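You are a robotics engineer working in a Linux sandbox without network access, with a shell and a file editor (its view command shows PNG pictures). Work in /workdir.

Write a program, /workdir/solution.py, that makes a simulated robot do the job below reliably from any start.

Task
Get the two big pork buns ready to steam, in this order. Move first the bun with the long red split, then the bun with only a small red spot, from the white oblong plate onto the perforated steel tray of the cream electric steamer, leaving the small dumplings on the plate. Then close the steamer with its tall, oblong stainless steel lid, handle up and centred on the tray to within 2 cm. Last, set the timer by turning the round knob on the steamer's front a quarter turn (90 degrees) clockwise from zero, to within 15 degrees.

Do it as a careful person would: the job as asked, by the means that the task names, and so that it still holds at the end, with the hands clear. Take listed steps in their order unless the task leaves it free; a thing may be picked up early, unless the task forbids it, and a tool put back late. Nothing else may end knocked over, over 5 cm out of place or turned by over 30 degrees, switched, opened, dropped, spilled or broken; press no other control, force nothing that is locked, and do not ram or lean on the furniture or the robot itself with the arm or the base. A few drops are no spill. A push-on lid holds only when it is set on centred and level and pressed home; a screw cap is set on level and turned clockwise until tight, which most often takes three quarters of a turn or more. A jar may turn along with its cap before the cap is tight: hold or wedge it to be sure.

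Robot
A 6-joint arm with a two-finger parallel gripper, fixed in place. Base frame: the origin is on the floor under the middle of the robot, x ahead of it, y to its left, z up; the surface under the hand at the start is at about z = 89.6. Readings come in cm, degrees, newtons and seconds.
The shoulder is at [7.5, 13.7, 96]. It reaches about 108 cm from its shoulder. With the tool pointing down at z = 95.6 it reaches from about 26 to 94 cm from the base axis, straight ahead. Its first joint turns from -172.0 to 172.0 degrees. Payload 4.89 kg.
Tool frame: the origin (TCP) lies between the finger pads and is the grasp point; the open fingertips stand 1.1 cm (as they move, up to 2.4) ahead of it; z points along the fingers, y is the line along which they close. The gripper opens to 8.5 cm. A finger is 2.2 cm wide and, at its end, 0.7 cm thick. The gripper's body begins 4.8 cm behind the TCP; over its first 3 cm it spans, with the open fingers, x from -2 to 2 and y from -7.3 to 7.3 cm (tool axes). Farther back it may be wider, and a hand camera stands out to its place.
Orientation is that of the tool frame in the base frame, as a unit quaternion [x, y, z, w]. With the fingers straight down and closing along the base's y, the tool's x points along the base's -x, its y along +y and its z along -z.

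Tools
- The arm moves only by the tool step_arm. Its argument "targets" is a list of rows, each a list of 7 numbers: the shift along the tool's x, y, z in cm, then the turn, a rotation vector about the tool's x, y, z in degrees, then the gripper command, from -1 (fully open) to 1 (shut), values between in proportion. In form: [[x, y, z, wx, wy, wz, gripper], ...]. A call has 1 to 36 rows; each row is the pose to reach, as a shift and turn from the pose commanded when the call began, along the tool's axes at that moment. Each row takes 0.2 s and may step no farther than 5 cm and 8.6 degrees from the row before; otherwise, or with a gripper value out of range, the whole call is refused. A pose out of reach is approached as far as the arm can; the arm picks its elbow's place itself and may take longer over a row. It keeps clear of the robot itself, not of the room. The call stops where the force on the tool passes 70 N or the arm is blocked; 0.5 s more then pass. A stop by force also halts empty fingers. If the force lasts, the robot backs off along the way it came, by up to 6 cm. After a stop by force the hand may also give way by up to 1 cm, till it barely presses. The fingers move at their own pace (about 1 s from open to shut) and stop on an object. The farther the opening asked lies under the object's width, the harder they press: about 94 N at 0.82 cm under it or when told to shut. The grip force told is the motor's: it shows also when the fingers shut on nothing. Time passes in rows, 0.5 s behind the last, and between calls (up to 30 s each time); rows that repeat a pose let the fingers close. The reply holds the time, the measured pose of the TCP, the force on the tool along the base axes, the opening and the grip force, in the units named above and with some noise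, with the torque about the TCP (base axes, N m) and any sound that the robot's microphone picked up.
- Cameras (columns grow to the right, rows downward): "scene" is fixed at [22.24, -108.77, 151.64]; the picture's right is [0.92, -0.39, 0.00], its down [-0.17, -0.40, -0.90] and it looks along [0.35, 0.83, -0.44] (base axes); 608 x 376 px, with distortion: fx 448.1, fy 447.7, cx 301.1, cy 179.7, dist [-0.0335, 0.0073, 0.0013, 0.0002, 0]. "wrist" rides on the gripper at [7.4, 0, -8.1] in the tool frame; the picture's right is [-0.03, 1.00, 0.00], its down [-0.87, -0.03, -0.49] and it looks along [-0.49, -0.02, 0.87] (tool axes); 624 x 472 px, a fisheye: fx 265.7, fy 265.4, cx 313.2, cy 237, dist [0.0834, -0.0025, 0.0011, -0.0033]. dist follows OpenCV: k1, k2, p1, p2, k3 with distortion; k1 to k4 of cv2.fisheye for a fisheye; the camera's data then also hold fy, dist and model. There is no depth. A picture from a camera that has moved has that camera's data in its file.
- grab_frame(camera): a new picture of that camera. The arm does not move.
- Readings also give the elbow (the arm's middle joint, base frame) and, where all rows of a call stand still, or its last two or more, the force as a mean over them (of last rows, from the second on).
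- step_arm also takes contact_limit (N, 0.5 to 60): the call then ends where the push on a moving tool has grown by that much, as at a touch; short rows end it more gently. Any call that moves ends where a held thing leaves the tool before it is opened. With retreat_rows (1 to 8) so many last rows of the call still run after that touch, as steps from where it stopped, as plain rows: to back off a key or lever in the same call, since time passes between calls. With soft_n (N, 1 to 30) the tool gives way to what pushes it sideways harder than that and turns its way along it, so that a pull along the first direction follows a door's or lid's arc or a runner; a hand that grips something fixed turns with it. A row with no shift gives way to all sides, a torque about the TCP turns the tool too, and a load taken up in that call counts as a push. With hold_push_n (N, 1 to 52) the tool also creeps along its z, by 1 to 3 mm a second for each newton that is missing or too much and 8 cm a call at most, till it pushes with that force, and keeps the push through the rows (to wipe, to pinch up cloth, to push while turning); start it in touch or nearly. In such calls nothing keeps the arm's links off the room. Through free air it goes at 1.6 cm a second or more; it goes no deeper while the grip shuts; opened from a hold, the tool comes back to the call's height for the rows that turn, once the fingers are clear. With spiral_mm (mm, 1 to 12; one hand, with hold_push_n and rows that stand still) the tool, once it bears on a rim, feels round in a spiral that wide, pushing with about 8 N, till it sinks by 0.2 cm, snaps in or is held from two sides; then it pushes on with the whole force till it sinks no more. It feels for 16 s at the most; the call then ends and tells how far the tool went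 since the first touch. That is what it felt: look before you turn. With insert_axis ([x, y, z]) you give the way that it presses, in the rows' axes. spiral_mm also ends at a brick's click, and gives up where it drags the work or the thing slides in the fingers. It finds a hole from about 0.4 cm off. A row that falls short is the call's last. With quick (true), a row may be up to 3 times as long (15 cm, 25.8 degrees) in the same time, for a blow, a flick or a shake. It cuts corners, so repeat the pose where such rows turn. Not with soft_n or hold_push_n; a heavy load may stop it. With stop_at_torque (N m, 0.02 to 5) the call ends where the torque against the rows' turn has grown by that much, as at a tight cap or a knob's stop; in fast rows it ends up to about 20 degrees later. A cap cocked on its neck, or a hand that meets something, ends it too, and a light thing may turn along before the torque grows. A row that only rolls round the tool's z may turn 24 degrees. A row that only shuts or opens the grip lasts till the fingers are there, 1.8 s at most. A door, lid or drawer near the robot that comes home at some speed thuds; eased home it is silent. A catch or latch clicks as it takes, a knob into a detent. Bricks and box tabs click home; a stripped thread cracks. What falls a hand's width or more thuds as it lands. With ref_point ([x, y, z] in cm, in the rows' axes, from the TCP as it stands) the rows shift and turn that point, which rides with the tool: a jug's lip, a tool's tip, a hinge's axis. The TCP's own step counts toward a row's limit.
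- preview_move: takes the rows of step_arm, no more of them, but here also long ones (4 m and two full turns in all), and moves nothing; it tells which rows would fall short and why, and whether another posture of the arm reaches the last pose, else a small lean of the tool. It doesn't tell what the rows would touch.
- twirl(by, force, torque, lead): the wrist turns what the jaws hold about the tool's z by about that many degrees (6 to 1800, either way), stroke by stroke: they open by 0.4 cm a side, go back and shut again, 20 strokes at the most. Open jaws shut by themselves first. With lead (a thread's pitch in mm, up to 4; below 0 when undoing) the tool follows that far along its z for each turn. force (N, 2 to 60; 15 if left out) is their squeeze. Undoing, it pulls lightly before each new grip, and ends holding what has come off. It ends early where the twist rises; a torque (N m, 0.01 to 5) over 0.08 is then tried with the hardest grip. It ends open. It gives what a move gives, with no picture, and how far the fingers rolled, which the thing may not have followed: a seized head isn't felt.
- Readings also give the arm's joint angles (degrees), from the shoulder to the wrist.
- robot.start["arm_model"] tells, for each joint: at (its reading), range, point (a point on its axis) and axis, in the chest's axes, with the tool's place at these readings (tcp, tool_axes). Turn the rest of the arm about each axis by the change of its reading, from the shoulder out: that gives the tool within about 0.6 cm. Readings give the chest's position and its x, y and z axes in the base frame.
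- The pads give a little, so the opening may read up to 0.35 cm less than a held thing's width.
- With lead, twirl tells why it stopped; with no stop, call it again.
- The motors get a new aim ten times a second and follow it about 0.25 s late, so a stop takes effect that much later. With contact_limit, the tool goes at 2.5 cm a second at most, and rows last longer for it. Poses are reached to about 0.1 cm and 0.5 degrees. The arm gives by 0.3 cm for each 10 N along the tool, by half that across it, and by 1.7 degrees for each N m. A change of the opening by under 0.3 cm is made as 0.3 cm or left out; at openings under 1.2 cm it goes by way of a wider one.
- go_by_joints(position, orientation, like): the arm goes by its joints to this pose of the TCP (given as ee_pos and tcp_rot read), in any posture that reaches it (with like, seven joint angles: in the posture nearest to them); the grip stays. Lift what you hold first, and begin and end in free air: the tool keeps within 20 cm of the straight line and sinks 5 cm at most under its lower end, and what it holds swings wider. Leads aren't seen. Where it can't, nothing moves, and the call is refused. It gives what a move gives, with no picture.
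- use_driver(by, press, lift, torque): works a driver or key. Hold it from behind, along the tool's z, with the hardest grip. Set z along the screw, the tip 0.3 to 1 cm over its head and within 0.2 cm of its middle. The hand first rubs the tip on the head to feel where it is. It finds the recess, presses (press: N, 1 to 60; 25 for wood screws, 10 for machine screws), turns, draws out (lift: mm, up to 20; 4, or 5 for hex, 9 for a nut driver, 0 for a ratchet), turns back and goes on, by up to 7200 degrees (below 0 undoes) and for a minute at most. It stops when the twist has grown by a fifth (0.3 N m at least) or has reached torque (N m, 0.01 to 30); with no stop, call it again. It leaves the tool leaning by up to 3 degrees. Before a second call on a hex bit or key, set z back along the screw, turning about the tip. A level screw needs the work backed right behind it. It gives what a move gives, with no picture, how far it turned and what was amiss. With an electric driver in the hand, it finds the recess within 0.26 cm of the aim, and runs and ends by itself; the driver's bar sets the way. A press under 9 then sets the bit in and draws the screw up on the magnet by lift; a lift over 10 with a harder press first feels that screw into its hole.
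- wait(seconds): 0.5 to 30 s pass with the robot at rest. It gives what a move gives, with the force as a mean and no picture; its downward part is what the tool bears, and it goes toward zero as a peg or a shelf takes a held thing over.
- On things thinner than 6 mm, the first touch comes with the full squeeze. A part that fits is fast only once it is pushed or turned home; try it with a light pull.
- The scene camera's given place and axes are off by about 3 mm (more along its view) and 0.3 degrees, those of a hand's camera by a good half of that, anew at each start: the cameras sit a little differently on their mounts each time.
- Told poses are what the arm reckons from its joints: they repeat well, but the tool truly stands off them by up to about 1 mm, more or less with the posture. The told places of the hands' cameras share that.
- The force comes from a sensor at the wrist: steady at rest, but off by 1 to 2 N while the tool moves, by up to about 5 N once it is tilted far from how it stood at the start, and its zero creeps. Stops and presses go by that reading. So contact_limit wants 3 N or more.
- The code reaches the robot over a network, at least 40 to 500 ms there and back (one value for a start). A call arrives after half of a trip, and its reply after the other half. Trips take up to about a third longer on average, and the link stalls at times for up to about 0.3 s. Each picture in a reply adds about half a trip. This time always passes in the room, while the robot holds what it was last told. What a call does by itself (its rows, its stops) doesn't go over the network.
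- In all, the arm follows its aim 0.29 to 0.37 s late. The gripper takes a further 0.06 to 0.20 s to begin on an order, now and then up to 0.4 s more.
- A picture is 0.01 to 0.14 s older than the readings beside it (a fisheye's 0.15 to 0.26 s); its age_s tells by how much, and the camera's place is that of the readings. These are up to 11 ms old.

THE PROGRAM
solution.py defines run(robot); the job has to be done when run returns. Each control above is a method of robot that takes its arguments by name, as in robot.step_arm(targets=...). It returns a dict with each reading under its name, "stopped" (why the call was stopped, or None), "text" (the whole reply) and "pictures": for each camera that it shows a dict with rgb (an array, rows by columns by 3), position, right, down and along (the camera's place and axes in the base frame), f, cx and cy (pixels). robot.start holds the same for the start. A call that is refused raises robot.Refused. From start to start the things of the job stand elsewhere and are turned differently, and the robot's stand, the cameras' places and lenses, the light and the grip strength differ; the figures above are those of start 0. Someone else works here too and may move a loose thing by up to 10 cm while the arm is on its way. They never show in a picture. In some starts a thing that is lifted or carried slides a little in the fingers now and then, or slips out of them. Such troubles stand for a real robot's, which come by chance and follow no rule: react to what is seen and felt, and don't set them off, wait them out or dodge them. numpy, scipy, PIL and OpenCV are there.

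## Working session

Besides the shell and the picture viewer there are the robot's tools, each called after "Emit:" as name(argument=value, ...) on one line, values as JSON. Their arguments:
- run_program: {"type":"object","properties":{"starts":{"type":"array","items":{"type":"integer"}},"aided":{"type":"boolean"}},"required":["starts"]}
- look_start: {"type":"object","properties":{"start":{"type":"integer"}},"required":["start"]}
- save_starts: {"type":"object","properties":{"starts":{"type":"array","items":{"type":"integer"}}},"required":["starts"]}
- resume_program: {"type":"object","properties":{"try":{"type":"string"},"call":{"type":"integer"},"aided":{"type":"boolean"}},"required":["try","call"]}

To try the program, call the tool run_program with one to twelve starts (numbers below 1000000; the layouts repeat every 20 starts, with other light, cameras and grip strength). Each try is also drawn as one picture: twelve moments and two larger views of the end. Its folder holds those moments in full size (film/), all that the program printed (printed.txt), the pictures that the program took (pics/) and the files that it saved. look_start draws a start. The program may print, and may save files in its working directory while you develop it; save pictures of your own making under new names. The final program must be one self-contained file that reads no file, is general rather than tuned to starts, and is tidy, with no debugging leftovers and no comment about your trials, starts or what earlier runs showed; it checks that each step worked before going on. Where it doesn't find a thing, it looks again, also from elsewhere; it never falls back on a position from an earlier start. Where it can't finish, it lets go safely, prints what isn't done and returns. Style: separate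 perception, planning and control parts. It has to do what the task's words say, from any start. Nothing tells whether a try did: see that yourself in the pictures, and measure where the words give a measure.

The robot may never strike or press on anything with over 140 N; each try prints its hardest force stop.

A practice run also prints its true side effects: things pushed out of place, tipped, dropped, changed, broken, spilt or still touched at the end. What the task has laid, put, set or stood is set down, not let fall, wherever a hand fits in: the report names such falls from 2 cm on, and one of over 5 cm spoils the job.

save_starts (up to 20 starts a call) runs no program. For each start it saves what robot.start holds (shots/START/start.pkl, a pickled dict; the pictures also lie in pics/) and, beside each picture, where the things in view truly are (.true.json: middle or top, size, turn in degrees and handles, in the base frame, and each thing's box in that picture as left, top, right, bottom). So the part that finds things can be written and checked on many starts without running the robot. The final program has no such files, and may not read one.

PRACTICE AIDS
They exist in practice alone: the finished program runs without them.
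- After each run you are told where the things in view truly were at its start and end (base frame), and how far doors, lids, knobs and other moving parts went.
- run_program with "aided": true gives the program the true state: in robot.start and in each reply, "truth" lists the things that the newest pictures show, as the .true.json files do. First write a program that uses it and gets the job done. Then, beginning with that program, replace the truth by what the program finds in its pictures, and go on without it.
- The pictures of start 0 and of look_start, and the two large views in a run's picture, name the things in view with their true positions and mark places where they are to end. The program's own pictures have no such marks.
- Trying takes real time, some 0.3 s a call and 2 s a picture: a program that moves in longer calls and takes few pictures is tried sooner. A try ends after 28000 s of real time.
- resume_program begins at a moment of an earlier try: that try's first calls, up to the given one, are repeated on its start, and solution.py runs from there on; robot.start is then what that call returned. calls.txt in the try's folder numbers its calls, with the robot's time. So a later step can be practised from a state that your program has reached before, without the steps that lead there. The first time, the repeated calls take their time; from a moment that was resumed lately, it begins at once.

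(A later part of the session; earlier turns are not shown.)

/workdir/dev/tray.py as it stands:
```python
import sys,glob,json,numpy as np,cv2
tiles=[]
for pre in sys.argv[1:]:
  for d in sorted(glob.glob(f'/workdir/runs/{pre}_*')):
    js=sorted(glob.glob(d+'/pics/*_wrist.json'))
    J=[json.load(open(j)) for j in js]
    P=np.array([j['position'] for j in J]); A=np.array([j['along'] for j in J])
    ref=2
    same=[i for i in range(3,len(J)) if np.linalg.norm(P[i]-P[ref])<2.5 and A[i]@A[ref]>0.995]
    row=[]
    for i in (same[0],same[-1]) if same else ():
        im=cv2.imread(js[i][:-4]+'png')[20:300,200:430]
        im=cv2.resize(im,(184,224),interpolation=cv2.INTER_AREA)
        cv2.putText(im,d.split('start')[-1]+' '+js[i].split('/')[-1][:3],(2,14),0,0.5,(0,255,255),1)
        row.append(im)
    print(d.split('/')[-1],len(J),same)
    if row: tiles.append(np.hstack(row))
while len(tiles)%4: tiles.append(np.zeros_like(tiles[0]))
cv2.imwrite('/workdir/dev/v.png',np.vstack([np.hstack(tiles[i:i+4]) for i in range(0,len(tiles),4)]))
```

Emit:
run_program(starts=[2240,7784,19365,55126,81449,126730,233571,318852,507293,614814,745156,899999])

```text
start 2240: the program ran to its end; ended at 220 s after 128 calls; force stops 0; side effects: none; picture: runs/020_start2240/film.png
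truly, at the start (base frame, cm): split pork bun middle [69.5, -22.8, 91.8]; steaming tray top [84.1, 1.1, 102.3], turned 93.0 degrees; round pork bun middle [75.4, -22.6, 91.7]; stainless steel steamer lid middle [46.7, -57.7, 98.2], turned 13.0 degrees; steamer timer knob middle [68.0, 3.8, 96.9], turned to 0.0 degrees (shut 0.0, open 270.0); keep-warm button middle [69.1, -1.4, 95.1], slid to -0.0 (shut 0.0, open 0.2); start button middle [69.3, -4.9, 95.1], slid to -0.0 (shut 0.0, open 0.2); steaming tray middle [84.1, 1.1, 102.3], turned 93.0 degrees
truly, at the end (base frame, cm): stainless steel steamer lid middle [84.0, 1.1, 109.9], turned 93.0 degrees; steamer timer knob middle [67.9, 3.8, 96.8], turned to 90.4 degrees (shut 0.0, open 270.0); keep-warm button middle [69.0, -1.3, 95.0], slid to -0.0 (shut 0.0, open 0.2); food steamer middle [83.9, 1.1, 95.8], turned -87.0 degrees; blue-striped tea towel middle [86.7, 1.8, 89.7], its own corners [[61.8, 14.5, 89.6], [62.1, 13.9, 89.8], [109.9, 17.4, 89.7], [109.7, 17.6, 89.6]], 51% lying open; left browning dial middle [82.0, -22.0, 100.3], turned to 48.0 degrees (shut 0.0, open 240.0); left reheat button middle [82.5, -20.9, 94.7], slid to -0.0 (shut 0.0, open 0.2); shumai dumpling middle [72.4, -27.9, 91.3]; oblong dumpling plate middle [73.2, -27.3, 90.7], turned -84.0 degrees; shumai dumpling middle [70.2, -30.1, 91.3]; baking paper middle [73.1, -29.6, 90.2], its own corners [[67.0, -22.4, 90.3], [68.7, -37.8, 90.8], [79.1, -36.8, 90.6], [77.6, -21.3, 90.2]], 100% lying open; shumai dumpling middle [76.2, -28.0, 91.1]; left frozen button middle [82.8, -24.1, 94.7], slid to -0.0 (shut 0.0, open 0.2); shumai dumpling middle [73.3, -31.2, 91.4]; shumai dumpling middle [70.4, -34.2, 91.3]
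truly, parts that move: steamer timer knob turns from 0 (shut) to 270 (open) degrees: 0 at the start, 0 to 91.2 on the way, 90.4 at the end; keep-warm button slides from 0 (shut) to 2 (open) mm: -0 at the start, -0 to -0 on the way, -0 at the end; start button slides from 0 (shut) to 2 (open) mm: -0 at the start, -0 to -0 on the way, -0 at the end; left browning dial turns from 0 (shut) to 240 (open) degrees: 48 at the start, 48 to 48 on the way, 48 at the end; left reheat button slides from 0 (shut) to 2 (open) mm: -0 at the start, -0 to -0 on the way, -0 at the end; left frozen button slides from 0 (shut) to 2 (open) mm: -0 at the start, -0 to -0 on the way, -0 at the end; left toaster lever slides from 0 (shut) to 64 (open) mm: -0 at the start, -0 to -0 on the way, -0 at the end; left stop button slides from 0 (shut) to 2 (open) mm: -0 at the start, -0 to -0 on the way, -0 at the end
Done: move the bun with the long split onto the tray
Done: move the bun with the small spot onto the tray
Done: close the steamer
Done: set the timer

start 7784: the program ran to its end; ended at 215 s after 128 calls; force stops 0; side effects: none; picture: runs/020_start7784/film.png
truly, at the start (base frame, cm): split pork bun middle [71.6, -27.8, 92.2]; steaming tray top [86.1, -3.9, 102.7], turned 93.0 degrees; round pork bun middle [77.4, -27.6, 92.1]; stainless steel steamer lid middle [46.9, -46.5, 98.5], turned -3.0 degrees; steamer timer knob middle [70.0, -1.2, 97.3], turned to 0.0 degrees (shut 0.0, open 270.0)
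truly, at the end (base frame, cm): stainless steel steamer lid middle [86.0, -3.8, 110.2], turned 93.0 degrees; steamer timer knob middle [70.0, -1.2, 97.2], turned to 90.4 degrees (shut 0.0, open 270.0); keep-warm button middle [71.1, -6.4, 95.4], slid to -0.0 (shut 0.0, open 0.2); start button middle [71.3, -9.9, 95.4], slid to -0.0 (shut 0.0, open 0.2); food steamer middle [86.1, -3.9, 96.2], turned -87.0 degrees; blue-striped tea towel middle [88.8, -3.2, 90.0], its own corners [[63.9, 9.5, 90.0], [64.1, 9.0, 90.2], [112.0, 12.3, 90.1], [111.9, 12.6, 90.0]], 51% lying open; left browning dial middle [84.1, -27.0, 100.7], turned to 48.0 degrees (shut 0.0, open 240.0); left reheat button middle [84.5, -25.9, 95.1], slid to -0.0 (shut 0.0, open 0.2); shumai dumpling middle [74.5, -32.9, 91.7]; oblong dumpling plate middle [75.2, -32.3, 91.0], turned -84.0 degrees; shumai dumpling middle [72.2, -35.2, 91.7]; baking paper middle [75.2, -34.7, 90.6], its own corners [[69.1, -27.4, 90.7], [70.7, -42.9, 91.2], [81.1, -41.9, 90.9], [79.7, -26.4, 90.6]], 100% lying open; left frozen button middle [84.9, -29.1, 95.1], slid to -0.0 (shut 0.0, open 0.2); shumai dumpling middle [78.4, -33.1, 91.5]; shumai dumpling middle [75.4, -36.2, 91.8]; shumai dumpling middle [72.5, -39.3, 91.7]
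truly, parts that move: steamer timer knob turns from 0 (shut) to 270 (open) degrees: 0 at the start, 0 to 91.2 on the way, 90.4 at the end; keep-warm button slides from 0 (shut) to 2 (open) mm: -0 at the start, -0 to -0 on the way, -0 at the end; start button slides from 0 (shut) to 2 (open) mm: -0 at the start, -0 to -0 on the way, -0 at the end; left browning dial turns from 0 (shut) to 240 (open) degrees: 48 at the start, 48 to 48 on the way, 48 at the end; left reheat button slides from 0 (shut) to 2 (open) mm: -0 at the start, -0 to -0 on the way, -0 at the end; left toaster lever slides from 0 (shut) to 64 (open) mm: -0 at the start, -0 to -0 on the way, -0 at the end; left frozen button slides from 0 (shut) to 2 (open) mm: -0 at the start, -0 to -0 on the way, -0 at the end; left stop button slides from 0 (shut) to 2 (open) mm: -0 at the start, -0 to -0 on the way, -0 at the end
Done: move the bun with the long split onto the tray
Done: move the bun with the small spot onto the tray
Done: close the steamer
Done: set the timer

start 19365: the program ran to its end; ended at 215 s after 128 calls; force stops 0; side effects: none; picture: runs/020_start19365/film.png
truly, at the start (base frame, cm): split pork bun middle [76.5, -25.2, 91.5]; steaming tray top [89.8, -0.6, 102.0], turned 96.0 degrees; round pork bun middle [82.3, -24.7, 91.4]; stainless steel steamer lid middle [56.5, -29.8, 97.8], turned 6.0 degrees; steamer timer knob middle [73.6, 1.3, 96.6], turned to 0.0 degrees (shut 0.0, open 270.0)
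truly, at the end (base frame, cm): stainless steel steamer lid middle [89.7, -0.5, 109.5], turned 96.0 degrees; steamer timer knob middle [73.6, 1.3, 96.5], turned to 92.4 degrees (shut 0.0, open 270.0); keep-warm button middle [74.9, -3.8, 94.7], slid to -0.0 (shut 0.0, open 0.2); start button middle [75.3, -7.3, 94.7], slid to -0.0 (shut 0.0, open 0.2); food steamer middle [89.7, -0.6, 95.5], turned -84.0 degrees; blue-striped tea towel middle [92.5, 0.3, 89.3], its own corners [[66.9, 11.7, 89.3], [67.1, 11.1, 89.5], [114.8, 17.0, 89.4], [114.6, 17.2, 89.3]], 51% lying open; left browning dial middle [88.9, -23.8, 100.0], turned to 48.0 degrees (shut 0.0, open 240.0); left reheat button middle [89.3, -22.7, 94.4], slid to -0.0 (shut 0.0, open 0.2); shumai dumpling middle [79.6, -30.1, 91.0]; oblong dumpling plate middle [80.4, -29.6, 90.4], turned -81.0 degrees; shumai dumpling middle [77.5, -32.5, 91.0]; baking paper middle [80.4, -31.8, 89.9], its own corners [[74.0, -24.9, 90.0], [76.4, -40.3, 90.4], [86.8, -38.7, 90.2], [84.5, -23.3, 89.9]], 100% lying open; shumai dumpling middle [83.5, -30.1, 90.8]; left frozen button middle [89.9, -25.8, 94.4], slid to -0.0 (shut 0.0, open 0.2); shumai dumpling middle [80.7, -33.4, 91.1]; shumai dumpling middle [78.0, -36.6, 91.0]
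truly, parts that move: steamer timer knob turns from 0 (shut) to 270 (open) degrees: 0 at the start, 0 to 92.4 on the way, 92.4 at the end; keep-warm button slides from 0 (shut) to 2 (open) mm: -0 at the start, -0 to -0 on the way, -0 at the end; start button slides from 0 (shut) to 2 (open) mm: -0 at the start, -0 to -0 on the way, -0 at the end; left browning dial turns from 0 (shut) to 240 (open) degrees: 48 at the start, 48 to 48 on the way, 48 at the end; left reheat button slides from 0 (shut) to 2 (open) mm: -0 at the start, -0 to -0 on the way, -0 at the end; left toaster lever slides from 0 (shut) to 64 (open) mm: -0 at the start, -0 to -0 on the way, -0 at the end; left frozen button slides from 0 (shut) to 2 (open) mm: -0 at the start, -0 to -0 on the way, -0 at the end; left stop button slides from 0 (shut) to 2 (open) mm: -0 at the start, -0 to -0 on the way, -0 at the end
Done: move the bun with the long split onto the tray
Done: move the bun with the small spot onto the tray
Done: close the steamer
Done: set the timer

start 55126: the program ran to its end; ended at 228 s after 128 calls; force stops 0; side effects: none; picture: runs/020_start55126/film.png
truly, at the start (base frame, cm): split pork bun middle [68.8, -21.4, 93.1]; steaming tray top [82.4, 3.1, 103.5], turned 95.0 degrees; round pork bun middle [74.6, -20.9, 92.9]; stainless steel steamer lid middle [46.7, -58.4, 99.4], turned -5.0 degrees; steamer timer knob middle [66.2, 5.2, 98.1], turned to 0.0 degrees (shut 0.0, open 270.0)
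truly, at the end (base frame, cm): stainless steel steamer lid middle [82.2, 3.1, 111.1], turned 95.0 degrees; steamer timer knob middle [66.1, 5.1, 98.1], turned to 89.5 degrees (shut 0.0, open 270.0); keep-warm button middle [67.4, -0.1, 96.3], slid to -0.0 (shut 0.0, open 0.2); food steamer middle [82.2, 3.0, 97.0], turned -84.0 degrees; blue-striped tea towel middle [85.1, 3.9, 90.9], its own corners [[59.7, 15.6, 90.8], [59.9, 15.1, 91.0], [107.6, 20.3, 90.9], [107.4, 20.5, 90.8]], 51% lying open; left browning dial middle [81.2, -20.1, 101.6], turned to 48.0 degrees (shut 0.0, open 240.0); left reheat button middle [81.6, -19.0, 96.0], slid to -0.0 (shut 0.0, open 0.2); shumai dumpling middle [71.8, -26.3, 92.5]; oblong dumpling plate middle [72.6, -25.8, 91.9], turned -82.0 degrees; shumai dumpling middle [69.7, -28.7, 92.5]; baking paper middle [72.6, -28.0, 91.4], its own corners [[66.3, -21.1, 91.6], [68.4, -36.5, 91.7], [78.9, -35.0, 91.4], [76.7, -19.6, 91.4]], 100% lying open; left frozen button middle [82.1, -22.2, 96.0], slid to -0.0 (shut 0.0, open 0.2); shumai dumpling middle [75.7, -26.4, 92.3]; shumai dumpling middle [72.9, -29.6, 92.6]; shumai dumpling middle [70.1, -32.8, 92.5]; left stop button middle [82.6, -25.3, 96.0], slid to -0.0 (shut 0.0, open 0.2)
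truly, parts that move: steamer timer knob turns from 0 (shut) to 270 (open) degrees: 0 at the start, 0 to 89.8 on the way, 89.5 at the end; start button slides from 0 (shut) to 2 (open) mm: -0 at the start, -0 to -0 on the way, -0 at the end; left browning dial turns from 0 (shut) to 240 (open) degrees: 48 at the start, 48 to 48 on the way, 48 at the end; left reheat button slides from 0 (shut) to 2 (open) mm: -0 at the start, -0 to -0 on the way, -0 at the end; left frozen button slides from 0 (shut) to 2 (open) mm: -0 at the start, -0 to -0 on the way, -0 at the end; left toaster lever slides from 0 (shut) to 64 (open) mm: -0 at the start, -0 to -0 on the way, -0 at the end; left stop button slides from 0 (shut) to 2 (open) mm: -0 at the start, -0 to -0 on the way, -0 at the end; keep-warm button slides from 0 (shut) to 2 (open) mm: -0 at the start, -0 to -0 on the way, -0 at the end
Done: move the bun with the long split onto the tray
Done: move the bun with the small spot onto the tray
Done: close the steamer
Done: set the timer

start 81449: the program ran to its end; ended at 236 s after 128 calls; force stops 0; side effects: none; picture: runs/020_start81449/film.png
truly, at the start (base frame, cm): split pork bun middle [67.6, -23.8, 92.0]; steaming tray top [82.5, -0.1, 102.4], turned 92.0 degrees; round pork bun middle [73.4, -23.6, 91.9]; stainless steel steamer lid middle [44.8, -61.2, 98.3], turned 2.0 degrees; steamer timer knob middle [66.5, 2.9, 97.0], turned to 0.0 degrees (shut 0.0, open 270.0)
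truly, at the end (base frame, cm): split pork bun middle [85.3, -0.1, 104.0]; stainless steel steamer lid middle [82.5, -0.1, 110.0], turned 92.0 degrees; steamer timer knob middle [66.5, 2.9, 97.0], turned to 90.4 degrees (shut 0.0, open 270.0); keep-warm button middle [67.5, -2.3, 95.2], slid to -0.0 (shut 0.0, open 0.2); start button middle [67.6, -5.8, 95.2], slid to -0.0 (shut 0.0, open 0.2); steaming tray middle [82.5, -0.1, 102.4], turned 92.0 degrees; food steamer middle [82.5, -0.1, 96.0], turned -88.0 degrees; top left unit drawer middle [58.0, -13.1, 76.7], slid to 0.0 (shut 0.0, open 47.5); blue-striped tea towel middle [85.3, 0.6, 89.8], its own corners [[60.6, 13.7, 89.8], [60.8, 13.2, 90.0], [108.7, 15.7, 89.9], [108.6, 15.9, 89.8]], 51% lying open; left browning dial middle [80.1, -23.1, 100.5], turned to 48.0 degrees (shut 0.0, open 240.0); left reheat button middle [80.6, -22.1, 94.9], slid to -0.0 (shut 0.0, open 0.2); shumai dumpling middle [70.4, -28.9, 91.5]; oblong dumpling plate middle [71.1, -28.3, 90.8], turned -85.0 degrees; shumai dumpling middle [68.1, -31.1, 91.5]; baking paper middle [71.0, -30.6, 90.4], its own corners [[65.0, -23.4, 90.6], [66.5, -38.7, 90.8], [77.0, -37.9, 90.6], [75.6, -22.4, 90.4]], 100% lying open; left frozen button middle [80.9, -25.3, 94.9], slid to -0.0 (shut 0.0, open 0.2)
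truly, parts that move: steamer timer knob turns from 0 (shut) to 270 (open) degrees: 0 at the start, 0 to 90.5 on the way, 90.4 at the end; keep-warm button slides from 0 (shut) to 2 (open) mm: -0 at the start, -0 to -0 on the way, -0 at the end; start button slides from 0 (shut) to 2 (open) mm: -0 at the start, -0 to -0 on the way, -0 at the end; left browning dial turns from 0 (shut) to 240 (open) degrees: 48 at the start, 48 to 48 on the way, 48 at the end; left frozen button slides from 0 (shut) to 2 (open) mm: -0 at the start, -0 to -0 on the way, -0 at the end; left toaster lever slides from 0 (shut) to 64 (open) mm: -0 at the start, -0 to -0 on the way, -0 at the end; left stop button slides from 0 (shut) to 2 (open) mm: -0 at the start, -0 to -0 on the way, -0 at the end; left reheat button slides from 0 (shut) to 2 (open) mm: -0 at the start, -0 to -0 on the way, -0 at the end
Done: move the bun with the long split onto the tray
Done: move the bun with the small spot onto the tray
Done: close the steamer
Done: set the timer

start 126730: the program ran to its end; ended at 251 s after 131 calls; force stops 0; side effects: none; picture: runs/020_start126730/film.png
truly, at the start (base frame, cm): split pork bun middle [77.5, -20.0, 91.5]; steaming tray top [91.0, 4.6, 101.9], turned 96.0 degrees; round pork bun middle [83.4, -19.5, 91.3]; stainless steel steamer lid middle [53.1, -41.4, 97.8], turned 6.0 degrees; steamer timer knob middle [74.8, 6.6, 96.5], turned to 0.0 degrees (shut 0.0, open 270.0)
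truly, at the end (base frame, cm): split pork bun middle [93.8, 4.8, 103.5]; stainless steel steamer lid middle [90.9, 4.5, 109.5], turned 96.0 degrees; steamer timer knob middle [74.7, 6.6, 96.5], turned to 90.5 degrees (shut 0.0, open 270.0); keep-warm button middle [76.1, 1.4, 94.7], slid to -0.0 (shut 0.0, open 0.2); start button middle [76.4, -2.1, 94.7], slid to -0.0 (shut 0.0, open 0.2); steaming tray middle [90.9, 4.6, 101.9], turned 96.0 degrees; food steamer middle [90.9, 4.6, 95.4], turned -84.0 degrees; top left unit drawer middle [67.3, -9.9, 76.2], slid to 0.0 (shut 0.0, open 47.5); blue-striped tea towel middle [93.6, 5.4, 89.3], its own corners [[68.1, 17.0, 89.2], [68.4, 16.4, 89.4], [116.1, 22.0, 89.3], [115.9, 22.2, 89.2]], 51% lying open; left browning dial middle [89.9, -18.6, 100.0], turned to 48.0 degrees (shut 0.0, open 240.0); left reheat button middle [90.4, -17.5, 94.4], slid to -0.0 (shut 0.0, open 0.2); shumai dumpling middle [80.6, -24.9, 90.9]; oblong dumpling plate middle [81.4, -24.3, 90.3], turned -82.0 degrees; shumai dumpling middle [78.5, -27.3, 90.9]; shumai dumpling middle [84.3, -24.9, 90.7]; baking paper middle [81.4, -26.6, 89.8], its own corners [[75.0, -19.7, 90.0], [77.3, -35.1, 90.3], [87.8, -33.5, 90.1], [85.4, -18.1, 89.8]], 100% lying open
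truly, parts that move: steamer timer knob turns from 0 (shut) to 270 (open) degrees: 0 at the start, 0 to 90.5 on the way, 90.5 at the end; start button slides from 0 (shut) to 2 (open) mm: -0 at the start, -0 to -0 on the way, -0 at the end; keep-warm button slides from 0 (shut) to 2 (open) mm: -0 at the start, -0 to -0 on the way, -0 at the end; left browning dial turns from 0 (shut) to 240 (open) degrees: 48 at the start, 48 to 48 on the way, 48 at the end; left reheat button slides from 0 (shut) to 2 (open) mm: -0 at the start, -0 to -0 on the way, -0 at the end; left frozen button slides from 0 (shut) to 2 (open) mm: -0 at the start, -0 to -0 on the way, -0 at the end; left toaster lever slides from 0 (shut) to 64 (open) mm: -0 at the start, -0 to -0 on the way, -0 at the end; left stop button slides from 0 (shut) to 2 (open) mm: -0 at the start, -0 to -0 on the way, -0 at the end
Done: move the bun with the long split onto the tray
Done: move the bun with the small spot onto the tray
Done: close the steamer
Done: set the timer

start 233571: the program ran to its end; ended at 239 s after 129 calls; force stops 0; side effects: none; picture: runs/020_start233571/film.png
truly, at the start (base frame, cm): split pork bun middle [73.2, -20.1, 92.9]; steaming tray top [87.4, 4.0, 103.4], turned 94.0 degrees; round pork bun middle [79.0, -19.8, 92.8]; stainless steel steamer lid middle [52.9, -46.8, 99.2], turned -1.0 degrees; steamer timer knob middle [71.3, 6.5, 98.0], turned to 0.0 degrees (shut 0.0, open 270.0)
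truly, at the end (base frame, cm): stainless steel steamer lid middle [87.0, 3.9, 110.9], turned 94.0 degrees; steamer timer knob middle [71.2, 6.5, 97.9], turned to 89.5 degrees (shut 0.0, open 270.0); keep-warm button middle [72.4, 1.3, 96.1], slid to -0.0 (shut 0.0, open 0.2); start button middle [72.6, -2.2, 96.1], slid to -0.0 (shut 0.0, open 0.2); food steamer middle [87.3, 4.0, 96.9], turned -86.0 degrees; blue-striped tea towel middle [90.1, 4.7, 90.8], its own corners [[65.0, 17.1, 90.7], [65.2, 16.6, 90.9], [113.0, 20.5, 90.8], [112.9, 20.8, 90.7]], 51% lying open; left browning dial middle [85.6, -19.1, 101.4], turned to 48.0 degrees (shut 0.0, open 240.0); left reheat button middle [86.0, -18.1, 95.8], slid to -0.0 (shut 0.0, open 0.2); shumai dumpling middle [76.1, -25.2, 92.4]; oblong dumpling plate middle [76.8, -24.6, 91.8], turned -84.0 degrees; shumai dumpling middle [73.9, -27.5, 92.4]; baking paper middle [76.8, -26.9, 91.3], its own corners [[70.6, -19.8, 91.5], [72.5, -35.1, 91.8], [82.9, -34.1, 91.5], [81.1, -18.5, 91.3]], 100% lying open; left frozen button middle [86.4, -21.3, 95.8], slid to -0.0 (shut 0.0, open 0.2); shumai dumpling middle [79.9, -25.3, 92.2]; shumai dumpling middle [77.1, -28.5, 92.5]; shumai dumpling middle [74.2, -31.5, 92.4]
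truly, parts that move: steamer timer knob turns from 0 (shut) to 270 (open) degrees: 0 at the start, 0 to 89.5 on the way, 89.5 at the end; left browning dial turns from 0 (shut) to 240 (open) degrees: 48 at the start, 48 to 48 on the way, 48 at the end; left reheat button slides from 0 (shut) to 2 (open) mm: -0 at the start, -0 to -0 on the way, -0 at the end; left frozen button slides from 0 (shut) to 2 (open) mm: -0 at the start, -0 to -0 on the way, -0 at the end; left toaster lever slides from 0 (shut) to 64 (open) mm: -0 at the start, -0 to -0 on the way, -0 at the end; left stop button slides from 0 (shut) to 2 (open) mm: -0 at the start, -0 to -0 on the way, -0 at the end; start button slides from 0 (shut) to 2 (open) mm: -0 at the start, -0 to -0 on the way, -0 at the end; keep-warm button slides from 0 (shut) to 2 (open) mm: -0 at the start, -0 to -0 on the way, -0 at the end
Done: move the bun with the long split onto the tray
Done: move the bun with the small spot onto the tray
Done: close the steamer
Done: set the timer

start 318852: the program ran to its end; ended at 236 s after 127 calls; force stops 0; side effects: none; picture: runs/020_start318852/film.png
truly, at the start (base frame, cm): split pork bun middle [67.5, -27.8, 92.1]; steaming tray top [83.6, -4.9, 102.6], turned 89.0 degrees; round pork bun middle [73.4, -27.9, 92.0]; stainless steel steamer lid middle [43.3, -41.0, 98.4], turned 2.0 degrees; steamer timer knob middle [67.8, -1.1, 97.2], turned to 0.0 degrees (shut 0.0, open 270.0)
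truly, at the end (base frame, cm): stainless steel steamer lid middle [83.4, -4.8, 110.1], turned 89.0 degrees; steamer timer knob middle [67.7, -1.1, 97.1], turned to 89.8 degrees (shut 0.0, open 270.0); keep-warm button middle [68.4, -6.4, 95.3], slid to -0.0 (shut 0.0, open 0.2); start button middle [68.4, -9.9, 95.3], slid to -0.0 (shut 0.0, open 0.2); food steamer middle [83.5, -4.9, 96.1], turned -91.0 degrees; top left unit drawer middle [58.5, -16.6, 76.8], slid to 0.0 (shut 0.0, open 47.5); blue-striped tea towel middle [86.4, -4.3, 89.9], its own corners [[62.4, 10.0, 89.9], [62.5, 9.4, 90.1], [110.5, 9.6, 90.0], [110.4, 9.8, 89.9]], 51% lying open; left browning dial middle [80.0, -27.8, 100.6], turned to 48.0 degrees (shut 0.0, open 240.0); left reheat button middle [80.6, -26.8, 95.0], slid to -0.0 (shut 0.0, open 0.2); shumai dumpling middle [70.1, -33.0, 91.6]; oblong dumpling plate middle [70.9, -32.5, 90.9], turned -88.0 degrees; shumai dumpling middle [67.7, -35.1, 91.5]; baking paper middle [70.6, -34.8, 90.5], its own corners [[65.0, -27.2, 90.6], [65.6, -42.8, 90.8], [76.1, -42.4, 90.6], [75.6, -26.8, 90.5]], 100% lying open; left frozen button middle [80.7, -29.9, 95.0], slid to -0.0 (shut 0.0, open 0.2); shumai dumpling middle [74.0, -33.5, 91.4]; shumai dumpling middle [70.8, -36.4, 91.6]
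truly, parts that move: steamer timer knob turns from 0 (shut) to 270 (open) degrees: 0 at the start, 0 to 90.5 on the way, 89.8 at the end; keep-warm button slides from 0 (shut) to 2 (open) mm: -0 at the start, -0 to -0 on the way, -0 at the end; start button slides from 0 (shut) to 2 (open) mm: -0 at the start, -0 to -0 on the way, -0 at the end; left browning dial turns from 0 (shut) to 240 (open) degrees: 48 at the start, 48 to 48 on the way, 48 at the end; left reheat button slides from 0 (shut) to 2 (open) mm: -0 at the start, -0 to -0 on the way, -0 at the end; left frozen button slides from 0 (shut) to 2 (open) mm: -0 at the start, -0 to -0 on the way, -0 at the end; left toaster lever slides from 0 (shut) to 64 (open) mm: -0 at the start, -0 to -0 on the way, -0 at the end; left stop button slides from 0 (shut) to 2 (open) mm: -0 at the start, -0 to -0 on the way, -0 at the end
Done: move the bun with the long split onto the tray
Done: move the bun with the small spot onto the tray
Done: close the steamer
Done: set the timer

start 507293: the program ran to its end; ended at 215 s after 129 calls; force stops 0; side effects: none; picture: runs/020_start507293/film.png
truly, at the start (base frame, cm): split pork bun middle [70.6, -20.9, 92.8]; steaming tray top [84.9, 3.2, 103.3], turned 94.0 degrees; round pork bun middle [76.4, -20.6, 92.7]; stainless steel steamer lid middle [51.2, -23.8, 99.1], turned -6.0 degrees; steamer timer knob middle [68.8, 5.8, 97.9], turned to 0.0 degrees (shut 0.0, open 270.0)
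truly, at the end (base frame, cm): stainless steel steamer lid middle [84.7, 3.2, 110.8], turned 94.0 degrees; steamer timer knob middle [68.8, 5.8, 97.8], turned to 90.3 degrees (shut 0.0, open 270.0); keep-warm button middle [69.9, 0.6, 96.0], slid to -0.0 (shut 0.0, open 0.2); start button middle [70.2, -2.9, 96.1], slid to -0.0 (shut 0.0, open 0.2); food steamer middle [84.8, 3.2, 96.8], turned -86.0 degrees; blue-striped tea towel middle [87.6, 3.9, 90.7], its own corners [[62.6, 16.4, 90.6], [62.8, 15.8, 90.8], [110.7, 19.6, 90.7], [110.5, 19.9, 90.6]], 51% lying open; left browning dial middle [83.1, -20.0, 101.3], turned to 48.0 degrees (shut 0.0, open 240.0); left reheat button middle [83.5, -18.9, 95.7], slid to -0.0 (shut 0.0, open 0.2); shumai dumpling middle [73.5, -25.9, 92.3]; oblong dumpling plate middle [74.3, -25.4, 91.7], turned -84.0 degrees; shumai dumpling middle [71.3, -28.2, 92.3]; baking paper middle [74.2, -27.6, 91.2], its own corners [[68.1, -20.5, 91.3], [69.9, -35.9, 91.7], [80.3, -34.8, 91.5], [78.6, -19.3, 91.2]], 100% lying open; left frozen button middle [83.9, -22.1, 95.7], slid to -0.0 (shut 0.0, open 0.2); shumai dumpling middle [77.4, -26.0, 92.1]; shumai dumpling middle [74.5, -29.2, 92.4]; shumai dumpling middle [71.6, -32.3, 92.3]
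truly, parts that move: steamer timer knob turns from 0 (shut) to 270 (open) degrees: 0 at the start, 0 to 91.7 on the way, 90.3 at the end; keep-warm button slides from 0 (shut) to 2 (open) mm: -0 at the start, -0 to -0 on the way, -0 at the end; left browning dial turns from 0 (shut) to 240 (open) degrees: 48 at the start, 48 to 48 on the way, 48 at the end; left reheat button slides from 0 (shut) to 2 (open) mm: -0 at the start, -0 to -0 on the way, -0 at the end; left frozen button slides from 0 (shut) to 2 (open) mm: -0 at the start, -0 to -0 on the way, -0 at the end; left toaster lever slides from 0 (shut) to 64 (open) mm: -0 at the start, -0 to -0 on the way, -0 at the end; left stop button slides from 0 (shut) to 2 (open) mm: -0 at the start, -0 to -0 on the way, -0 at the end; start button slides from 0 (shut) to 2 (open) mm: -0 at the start, -0 to -0 on the way, -0 at the end
Done: move the bun with the long split onto the tray
Done: move the bun with the small spot onto the tray
Done: close the steamer
Done: set the timer

start 614814: the program ran to its end; ended at 213 s after 129 calls; force stops 0; side effects: none; picture: runs/020_start614814/film.png
truly, at the start (base frame, cm): split pork bun middle [69.0, -39.0, 91.6]; steaming tray top [87.6, -18.1, 102.1], turned 83.0 degrees; round pork bun middle [74.8, -39.8, 91.5]; stainless steel steamer lid middle [41.6, -64.9, 98.0], turned -6.0 degrees; steamer timer knob middle [72.3, -12.5, 96.7], turned to 0.0 degrees (shut 0.0, open 270.0)
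truly, at the end (base frame, cm): stainless steel steamer lid middle [87.2, -18.2, 109.7], turned 83.0 degrees; steamer timer knob middle [72.2, -12.5, 96.7], turned to 89.9 degrees (shut 0.0, open 270.0); keep-warm button middle [72.3, -17.8, 94.9], slid to -0.0 (shut 0.0, open 0.2); start button middle [71.9, -21.3, 94.9], slid to -0.0 (shut 0.0, open 0.2); food steamer middle [87.5, -18.1, 95.6], turned -97.0 degrees; top left unit drawer middle [61.3, -27.0, 76.4], slid to 0.0 (shut 0.0, open 47.5); blue-striped tea towel middle [90.4, -17.9, 89.5], its own corners [[68.1, -0.9, 89.4], [68.2, -1.5, 89.6], [115.9, -6.7, 89.5], [115.8, -6.5, 89.4]], 51% lying open; left browning dial middle [81.5, -40.5, 100.2], turned to 48.0 degrees (shut 0.0, open 240.0); left reheat button middle [82.1, -39.5, 94.6], slid to -0.0 (shut 0.0, open 0.2); shumai dumpling middle [71.0, -44.6, 91.1]; oblong dumpling plate middle [71.8, -44.1, 90.4], turned -94.0 degrees; shumai dumpling middle [68.4, -46.4, 91.1]; baking paper middle [71.3, -46.4, 90.0], its own corners [[66.7, -38.2, 90.1], [65.5, -53.7, 90.6], [76.0, -54.6, 90.3], [77.3, -39.1, 90.0]], 100% lying open; left frozen button middle [81.9, -42.7, 94.6], slid to -0.0 (shut 0.0, open 0.2); shumai dumpling middle [74.8, -45.4, 90.9]; shumai dumpling middle [71.3, -48.0, 91.2]
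truly, parts that move: steamer timer knob turns from 0 (shut) to 270 (open) degrees: 0 at the start, 0 to 89.9 on the way, 89.9 at the end; keep-warm button slides from 0 (shut) to 2 (open) mm: -0 at the start, -0 to -0 on the way, -0 at the end; start button slides from 0 (shut) to 2 (open) mm: -0 at the start, -0 to -0 on the way, -0 at the end; left browning dial turns from 0 (shut) to 240 (open) degrees: 48 at the start, 48 to 48 on the way, 48 at the end; left toaster lever slides from 0 (shut) to 64 (open) mm: -0 at the start, -0 to -0 on the way, -0 at the end; left reheat button slides from 0 (shut) to 2 (open) mm: -0 at the start, -0 to -0 on the way, -0 at the end; left frozen button slides from 0 (shut) to 2 (open) mm: -0 at the start, -0 to -0 on the way, -0 at the end; left stop button slides from 0 (shut) to 2 (open) mm: -0 at the start, -0 to -0 on the way, -0 at the end
Done: move the bun with the long split onto the tray
Done: move the bun with the small spot onto the tray
Done: close the steamer
Done: set the timer

start 745156: the program ran to its end; ended at 225 s after 130 calls; force stops 0; side effects: none; picture: runs/020_start745156/film.png
truly, at the start (base frame, cm): split pork bun middle [72.0, -36.5, 92.8]; steaming tray top [88.7, -14.1, 103.2], turned 88.0 degrees; round pork bun middle [77.8, -36.8, 92.7]; stainless steel steamer lid middle [48.6, -64.6, 99.1], turned 0.0 degrees; steamer timer knob middle [73.0, -9.8, 97.8], turned to 0.0 degrees (shut 0.0, open 270.0); keep-warm button middle [73.6, -15.1, 96.0], slid to -0.0 (shut 0.0, open 0.2); start button middle [73.4, -18.5, 96.0], slid to -0.0 (shut 0.0, open 0.2)
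truly, at the end (base frame, cm): stainless steel steamer lid middle [88.6, -14.0, 110.8], turned 88.0 degrees; steamer timer knob middle [72.9, -9.7, 97.8], turned to 90.6 degrees (shut 0.0, open 270.0); keep-warm button middle [73.4, -15.0, 96.0], slid to -0.0 (shut 0.0, open 0.2); start button middle [73.3, -18.5, 96.0], slid to -0.0 (shut 0.0, open 0.2); food steamer middle [88.5, -14.0, 96.8], turned -93.0 degrees; top left unit drawer middle [63.2, -25.0, 77.5], slid to 0.0 (shut 0.0, open 47.5); blue-striped tea towel middle [91.5, -13.6, 90.6], its own corners [[67.9, 1.5, 90.6], [68.2, 0.8, 90.8], [116.1, -0.4, 90.7], [115.9, -0.2, 90.6]], 51% lying open; left browning dial middle [84.4, -36.9, 101.3], turned to 48.0 degrees (shut 0.0, open 240.0); left reheat button middle [85.0, -35.8, 95.7], slid to -0.0 (shut 0.0, open 0.2); shumai dumpling middle [74.3, -41.8, 92.3]; oblong dumpling plate middle [75.1, -41.3, 91.6], turned -90.0 degrees; shumai dumpling middle [71.9, -43.8, 92.3]; baking paper middle [74.8, -43.6, 91.2], its own corners [[69.5, -35.8, 91.4], [69.6, -51.2, 91.6], [80.1, -51.4, 91.4], [80.1, -35.8, 91.2]], 100% lying open; shumai dumpling middle [78.2, -42.3, 92.1]; left frozen button middle [85.0, -39.0, 95.7], slid to -0.0 (shut 0.0, open 0.2); shumai dumpling middle [74.9, -45.2, 92.4]
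truly, parts that move: steamer timer knob turns from 0 (shut) to 270 (open) degrees: 0 at the start, 0 to 90.7 on the way, 90.6 at the end; keep-warm button slides from 0 (shut) to 2 (open) mm: -0 at the start, -0 to -0 on the way, -0 at the end; start button slides from 0 (shut) to 2 (open) mm: -0 at the start, -0 to -0 on the way, -0 at the end; left browning dial turns from 0 (shut) to 240 (open) degrees: 48 at the start, 48 to 48 on the way, 48 at the end; left toaster lever slides from 0 (shut) to 64 (open) mm: -0 at the start, -0 to -0 on the way, -0 at the end; left reheat button slides from 0 (shut) to 2 (open) mm: -0 at the start, -0 to -0 on the way, -0 at the end; left frozen button slides from 0 (shut) to 2 (open) mm: -0 at the start, -0 to -0 on the way, -0 at the end; left stop button slides from 0 (shut) to 2 (open) mm: -0 at the start, -0 to -0 on the way, -0 at the end
Done: move the bun with the long split onto the tray
Done: move the bun with the small spot onto the tray
Done: close the steamer
Done: set the timer

start 899999: the program ran to its end; ended at 211 s after 128 calls; force stops 0; side effects: none; picture: runs/020_start899999/film.png
truly, at the start (base frame, cm): split pork bun middle [74.7, -25.1, 93.0]; steaming tray top [90.2, -1.8, 103.5], turned 91.0 degrees; round pork bun middle [80.5, -25.1, 92.9]; stainless steel steamer lid middle [49.3, -26.5, 99.3], turned -5.0 degrees; steamer timer knob middle [74.2, 1.6, 98.1], turned to 0.0 degrees (shut 0.0, open 270.0)
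truly, at the end (base frame, cm): stainless steel steamer lid middle [89.9, -1.9, 111.0], turned 91.0 degrees; steamer timer knob middle [74.2, 1.6, 98.0], turned to 89.9 degrees (shut 0.0, open 270.0); keep-warm button middle [75.1, -3.6, 96.2], slid to -0.0 (shut 0.0, open 0.2); start button middle [75.1, -7.1, 96.2], slid to -0.0 (shut 0.0, open 0.2); steaming tray middle [90.2, -1.8, 103.5], turned 91.0 degrees; food steamer middle [90.1, -1.8, 97.0], turned -89.0 degrees; blue-striped tea towel middle [92.9, -1.2, 90.9], its own corners [[68.5, 12.5, 90.8], [68.8, 11.9, 91.0], [116.7, 13.4, 90.9], [116.6, 13.6, 90.8]], 51% lying open; left browning dial middle [87.2, -24.8, 101.5], turned to 48.0 degrees (shut 0.0, open 240.0); left reheat button middle [87.7, -23.8, 95.9], slid to -0.0 (shut 0.0, open 0.2); shumai dumpling middle [77.3, -30.3, 92.4]; oblong dumpling plate middle [78.1, -29.8, 91.8], turned -87.0 degrees; shumai dumpling middle [75.0, -32.5, 92.4]; baking paper middle [78.0, -32.1, 91.4], its own corners [[72.2, -24.6, 91.6], [73.2, -40.0, 91.9], [83.8, -39.5, 91.6], [82.7, -23.9, 91.3]], 100% lying open; shumai dumpling middle [81.2, -30.6, 92.3]; left frozen button middle [87.9, -26.9, 95.9], slid to -0.0 (shut 0.0, open 0.2); shumai dumpling middle [78.2, -33.6, 92.5]
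truly, parts that move: steamer timer knob turns from 0 (shut) to 270 (open) degrees: 0 at the start, 0 to 90.1 on the way, 89.9 at the end; keep-warm button slides from 0 (shut) to 2 (open) mm: -0 at the start, -0 to -0 on the way, -0 at the end; start button slides from 0 (shut) to 2 (open) mm: -0 at the start, -0 to -0 on the way, -0 at the end; left browning dial turns from 0 (shut) to 240 (open) degrees: 48 at the start, 48 to 48 on the way, 48 at the end; left reheat button slides from 0 (shut) to 2 (open) mm: -0 at the start, -0 to -0 on the way, -0 at the end; left toaster lever slides from 0 (shut) to 64 (open) mm: -0 at the start, -0 to -0 on the way, -0 at the end; left frozen button slides from 0 (shut) to 2 (open) mm: -0 at the start, -0 to -0 on the way, -0 at the end; left stop button slides from 0 (shut) to 2 (open) mm: -0 at the start, -0 to -0 on the way, -0 at the end
Done: move the bun with the long split onto the tray
Done: move the bun with the small spot onto the tray
Done: close the steamer
Done: set the timer
```

```bash
cd /workdir; python3 dev/tray.py 020; cmp solution.py runs/020_start899999/solution.py && echo same; grep -n -i -E "open\(|pickle|truth|imwrite|import os|debug|trial|start [0-9]" solution.py; grep -n "print(" solution.py
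```

```text
020_start126730 27 [10, 15, 16, 17]
020_start19365 27 [10, 15, 16, 17]
020_start2240 27 [10, 15, 16, 17]
020_start233571 27 [10, 15, 16, 17]
020_start318852 27 [10, 15, 16, 17]
020_start507293 27 [10, 15, 16, 17]
020_start55126 27 [10, 15, 16, 17]
020_start614814 27 [10, 15, 16, 17]
020_start745156 27 [10, 15, 16, 17]
020_start7784 27 [10, 15, 16, 17]
020_start81449 27 [10, 15, 16, 17]
020_start899999 27 [10, 15, 16, 17]
same
1271:            print("Done:", steps.pop(0)[0])
1273:        print(f"Stopped: {trouble}. Not done: {'; '.join(name for name, _ in steps)}.")
```

View /workdir/dev/v.png

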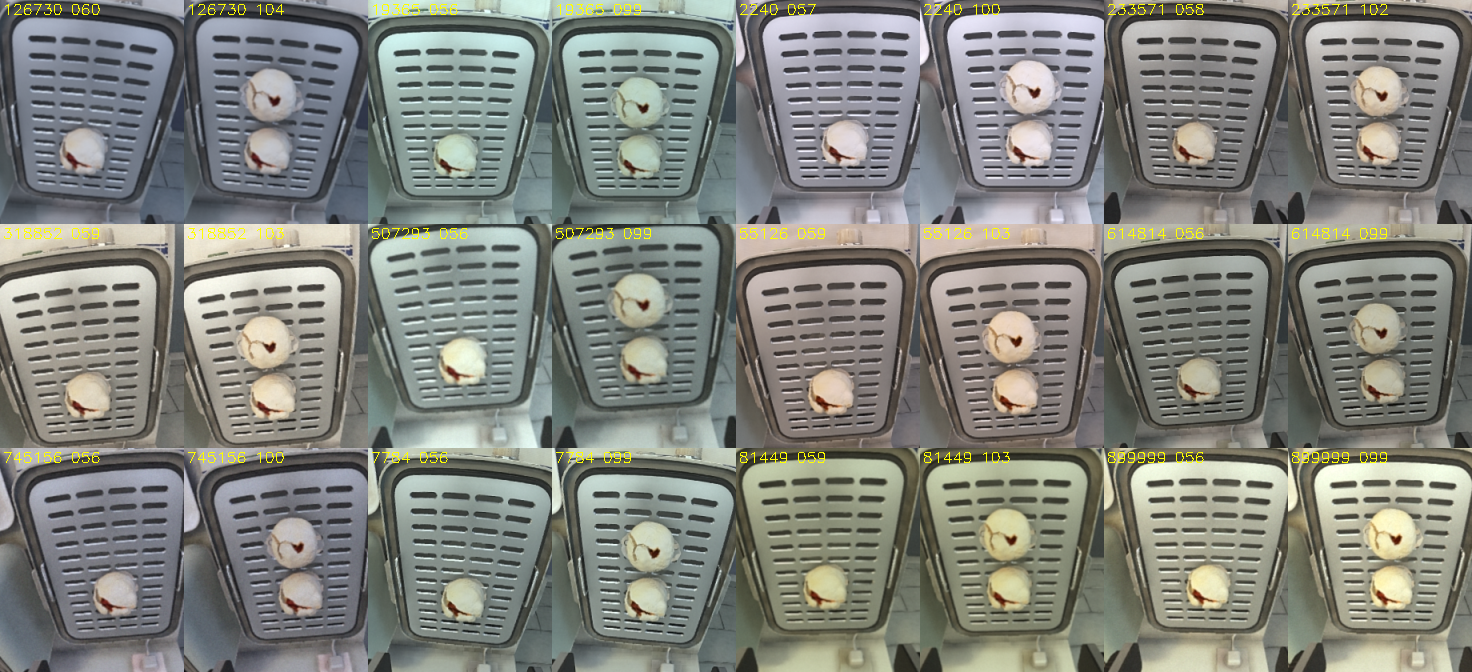

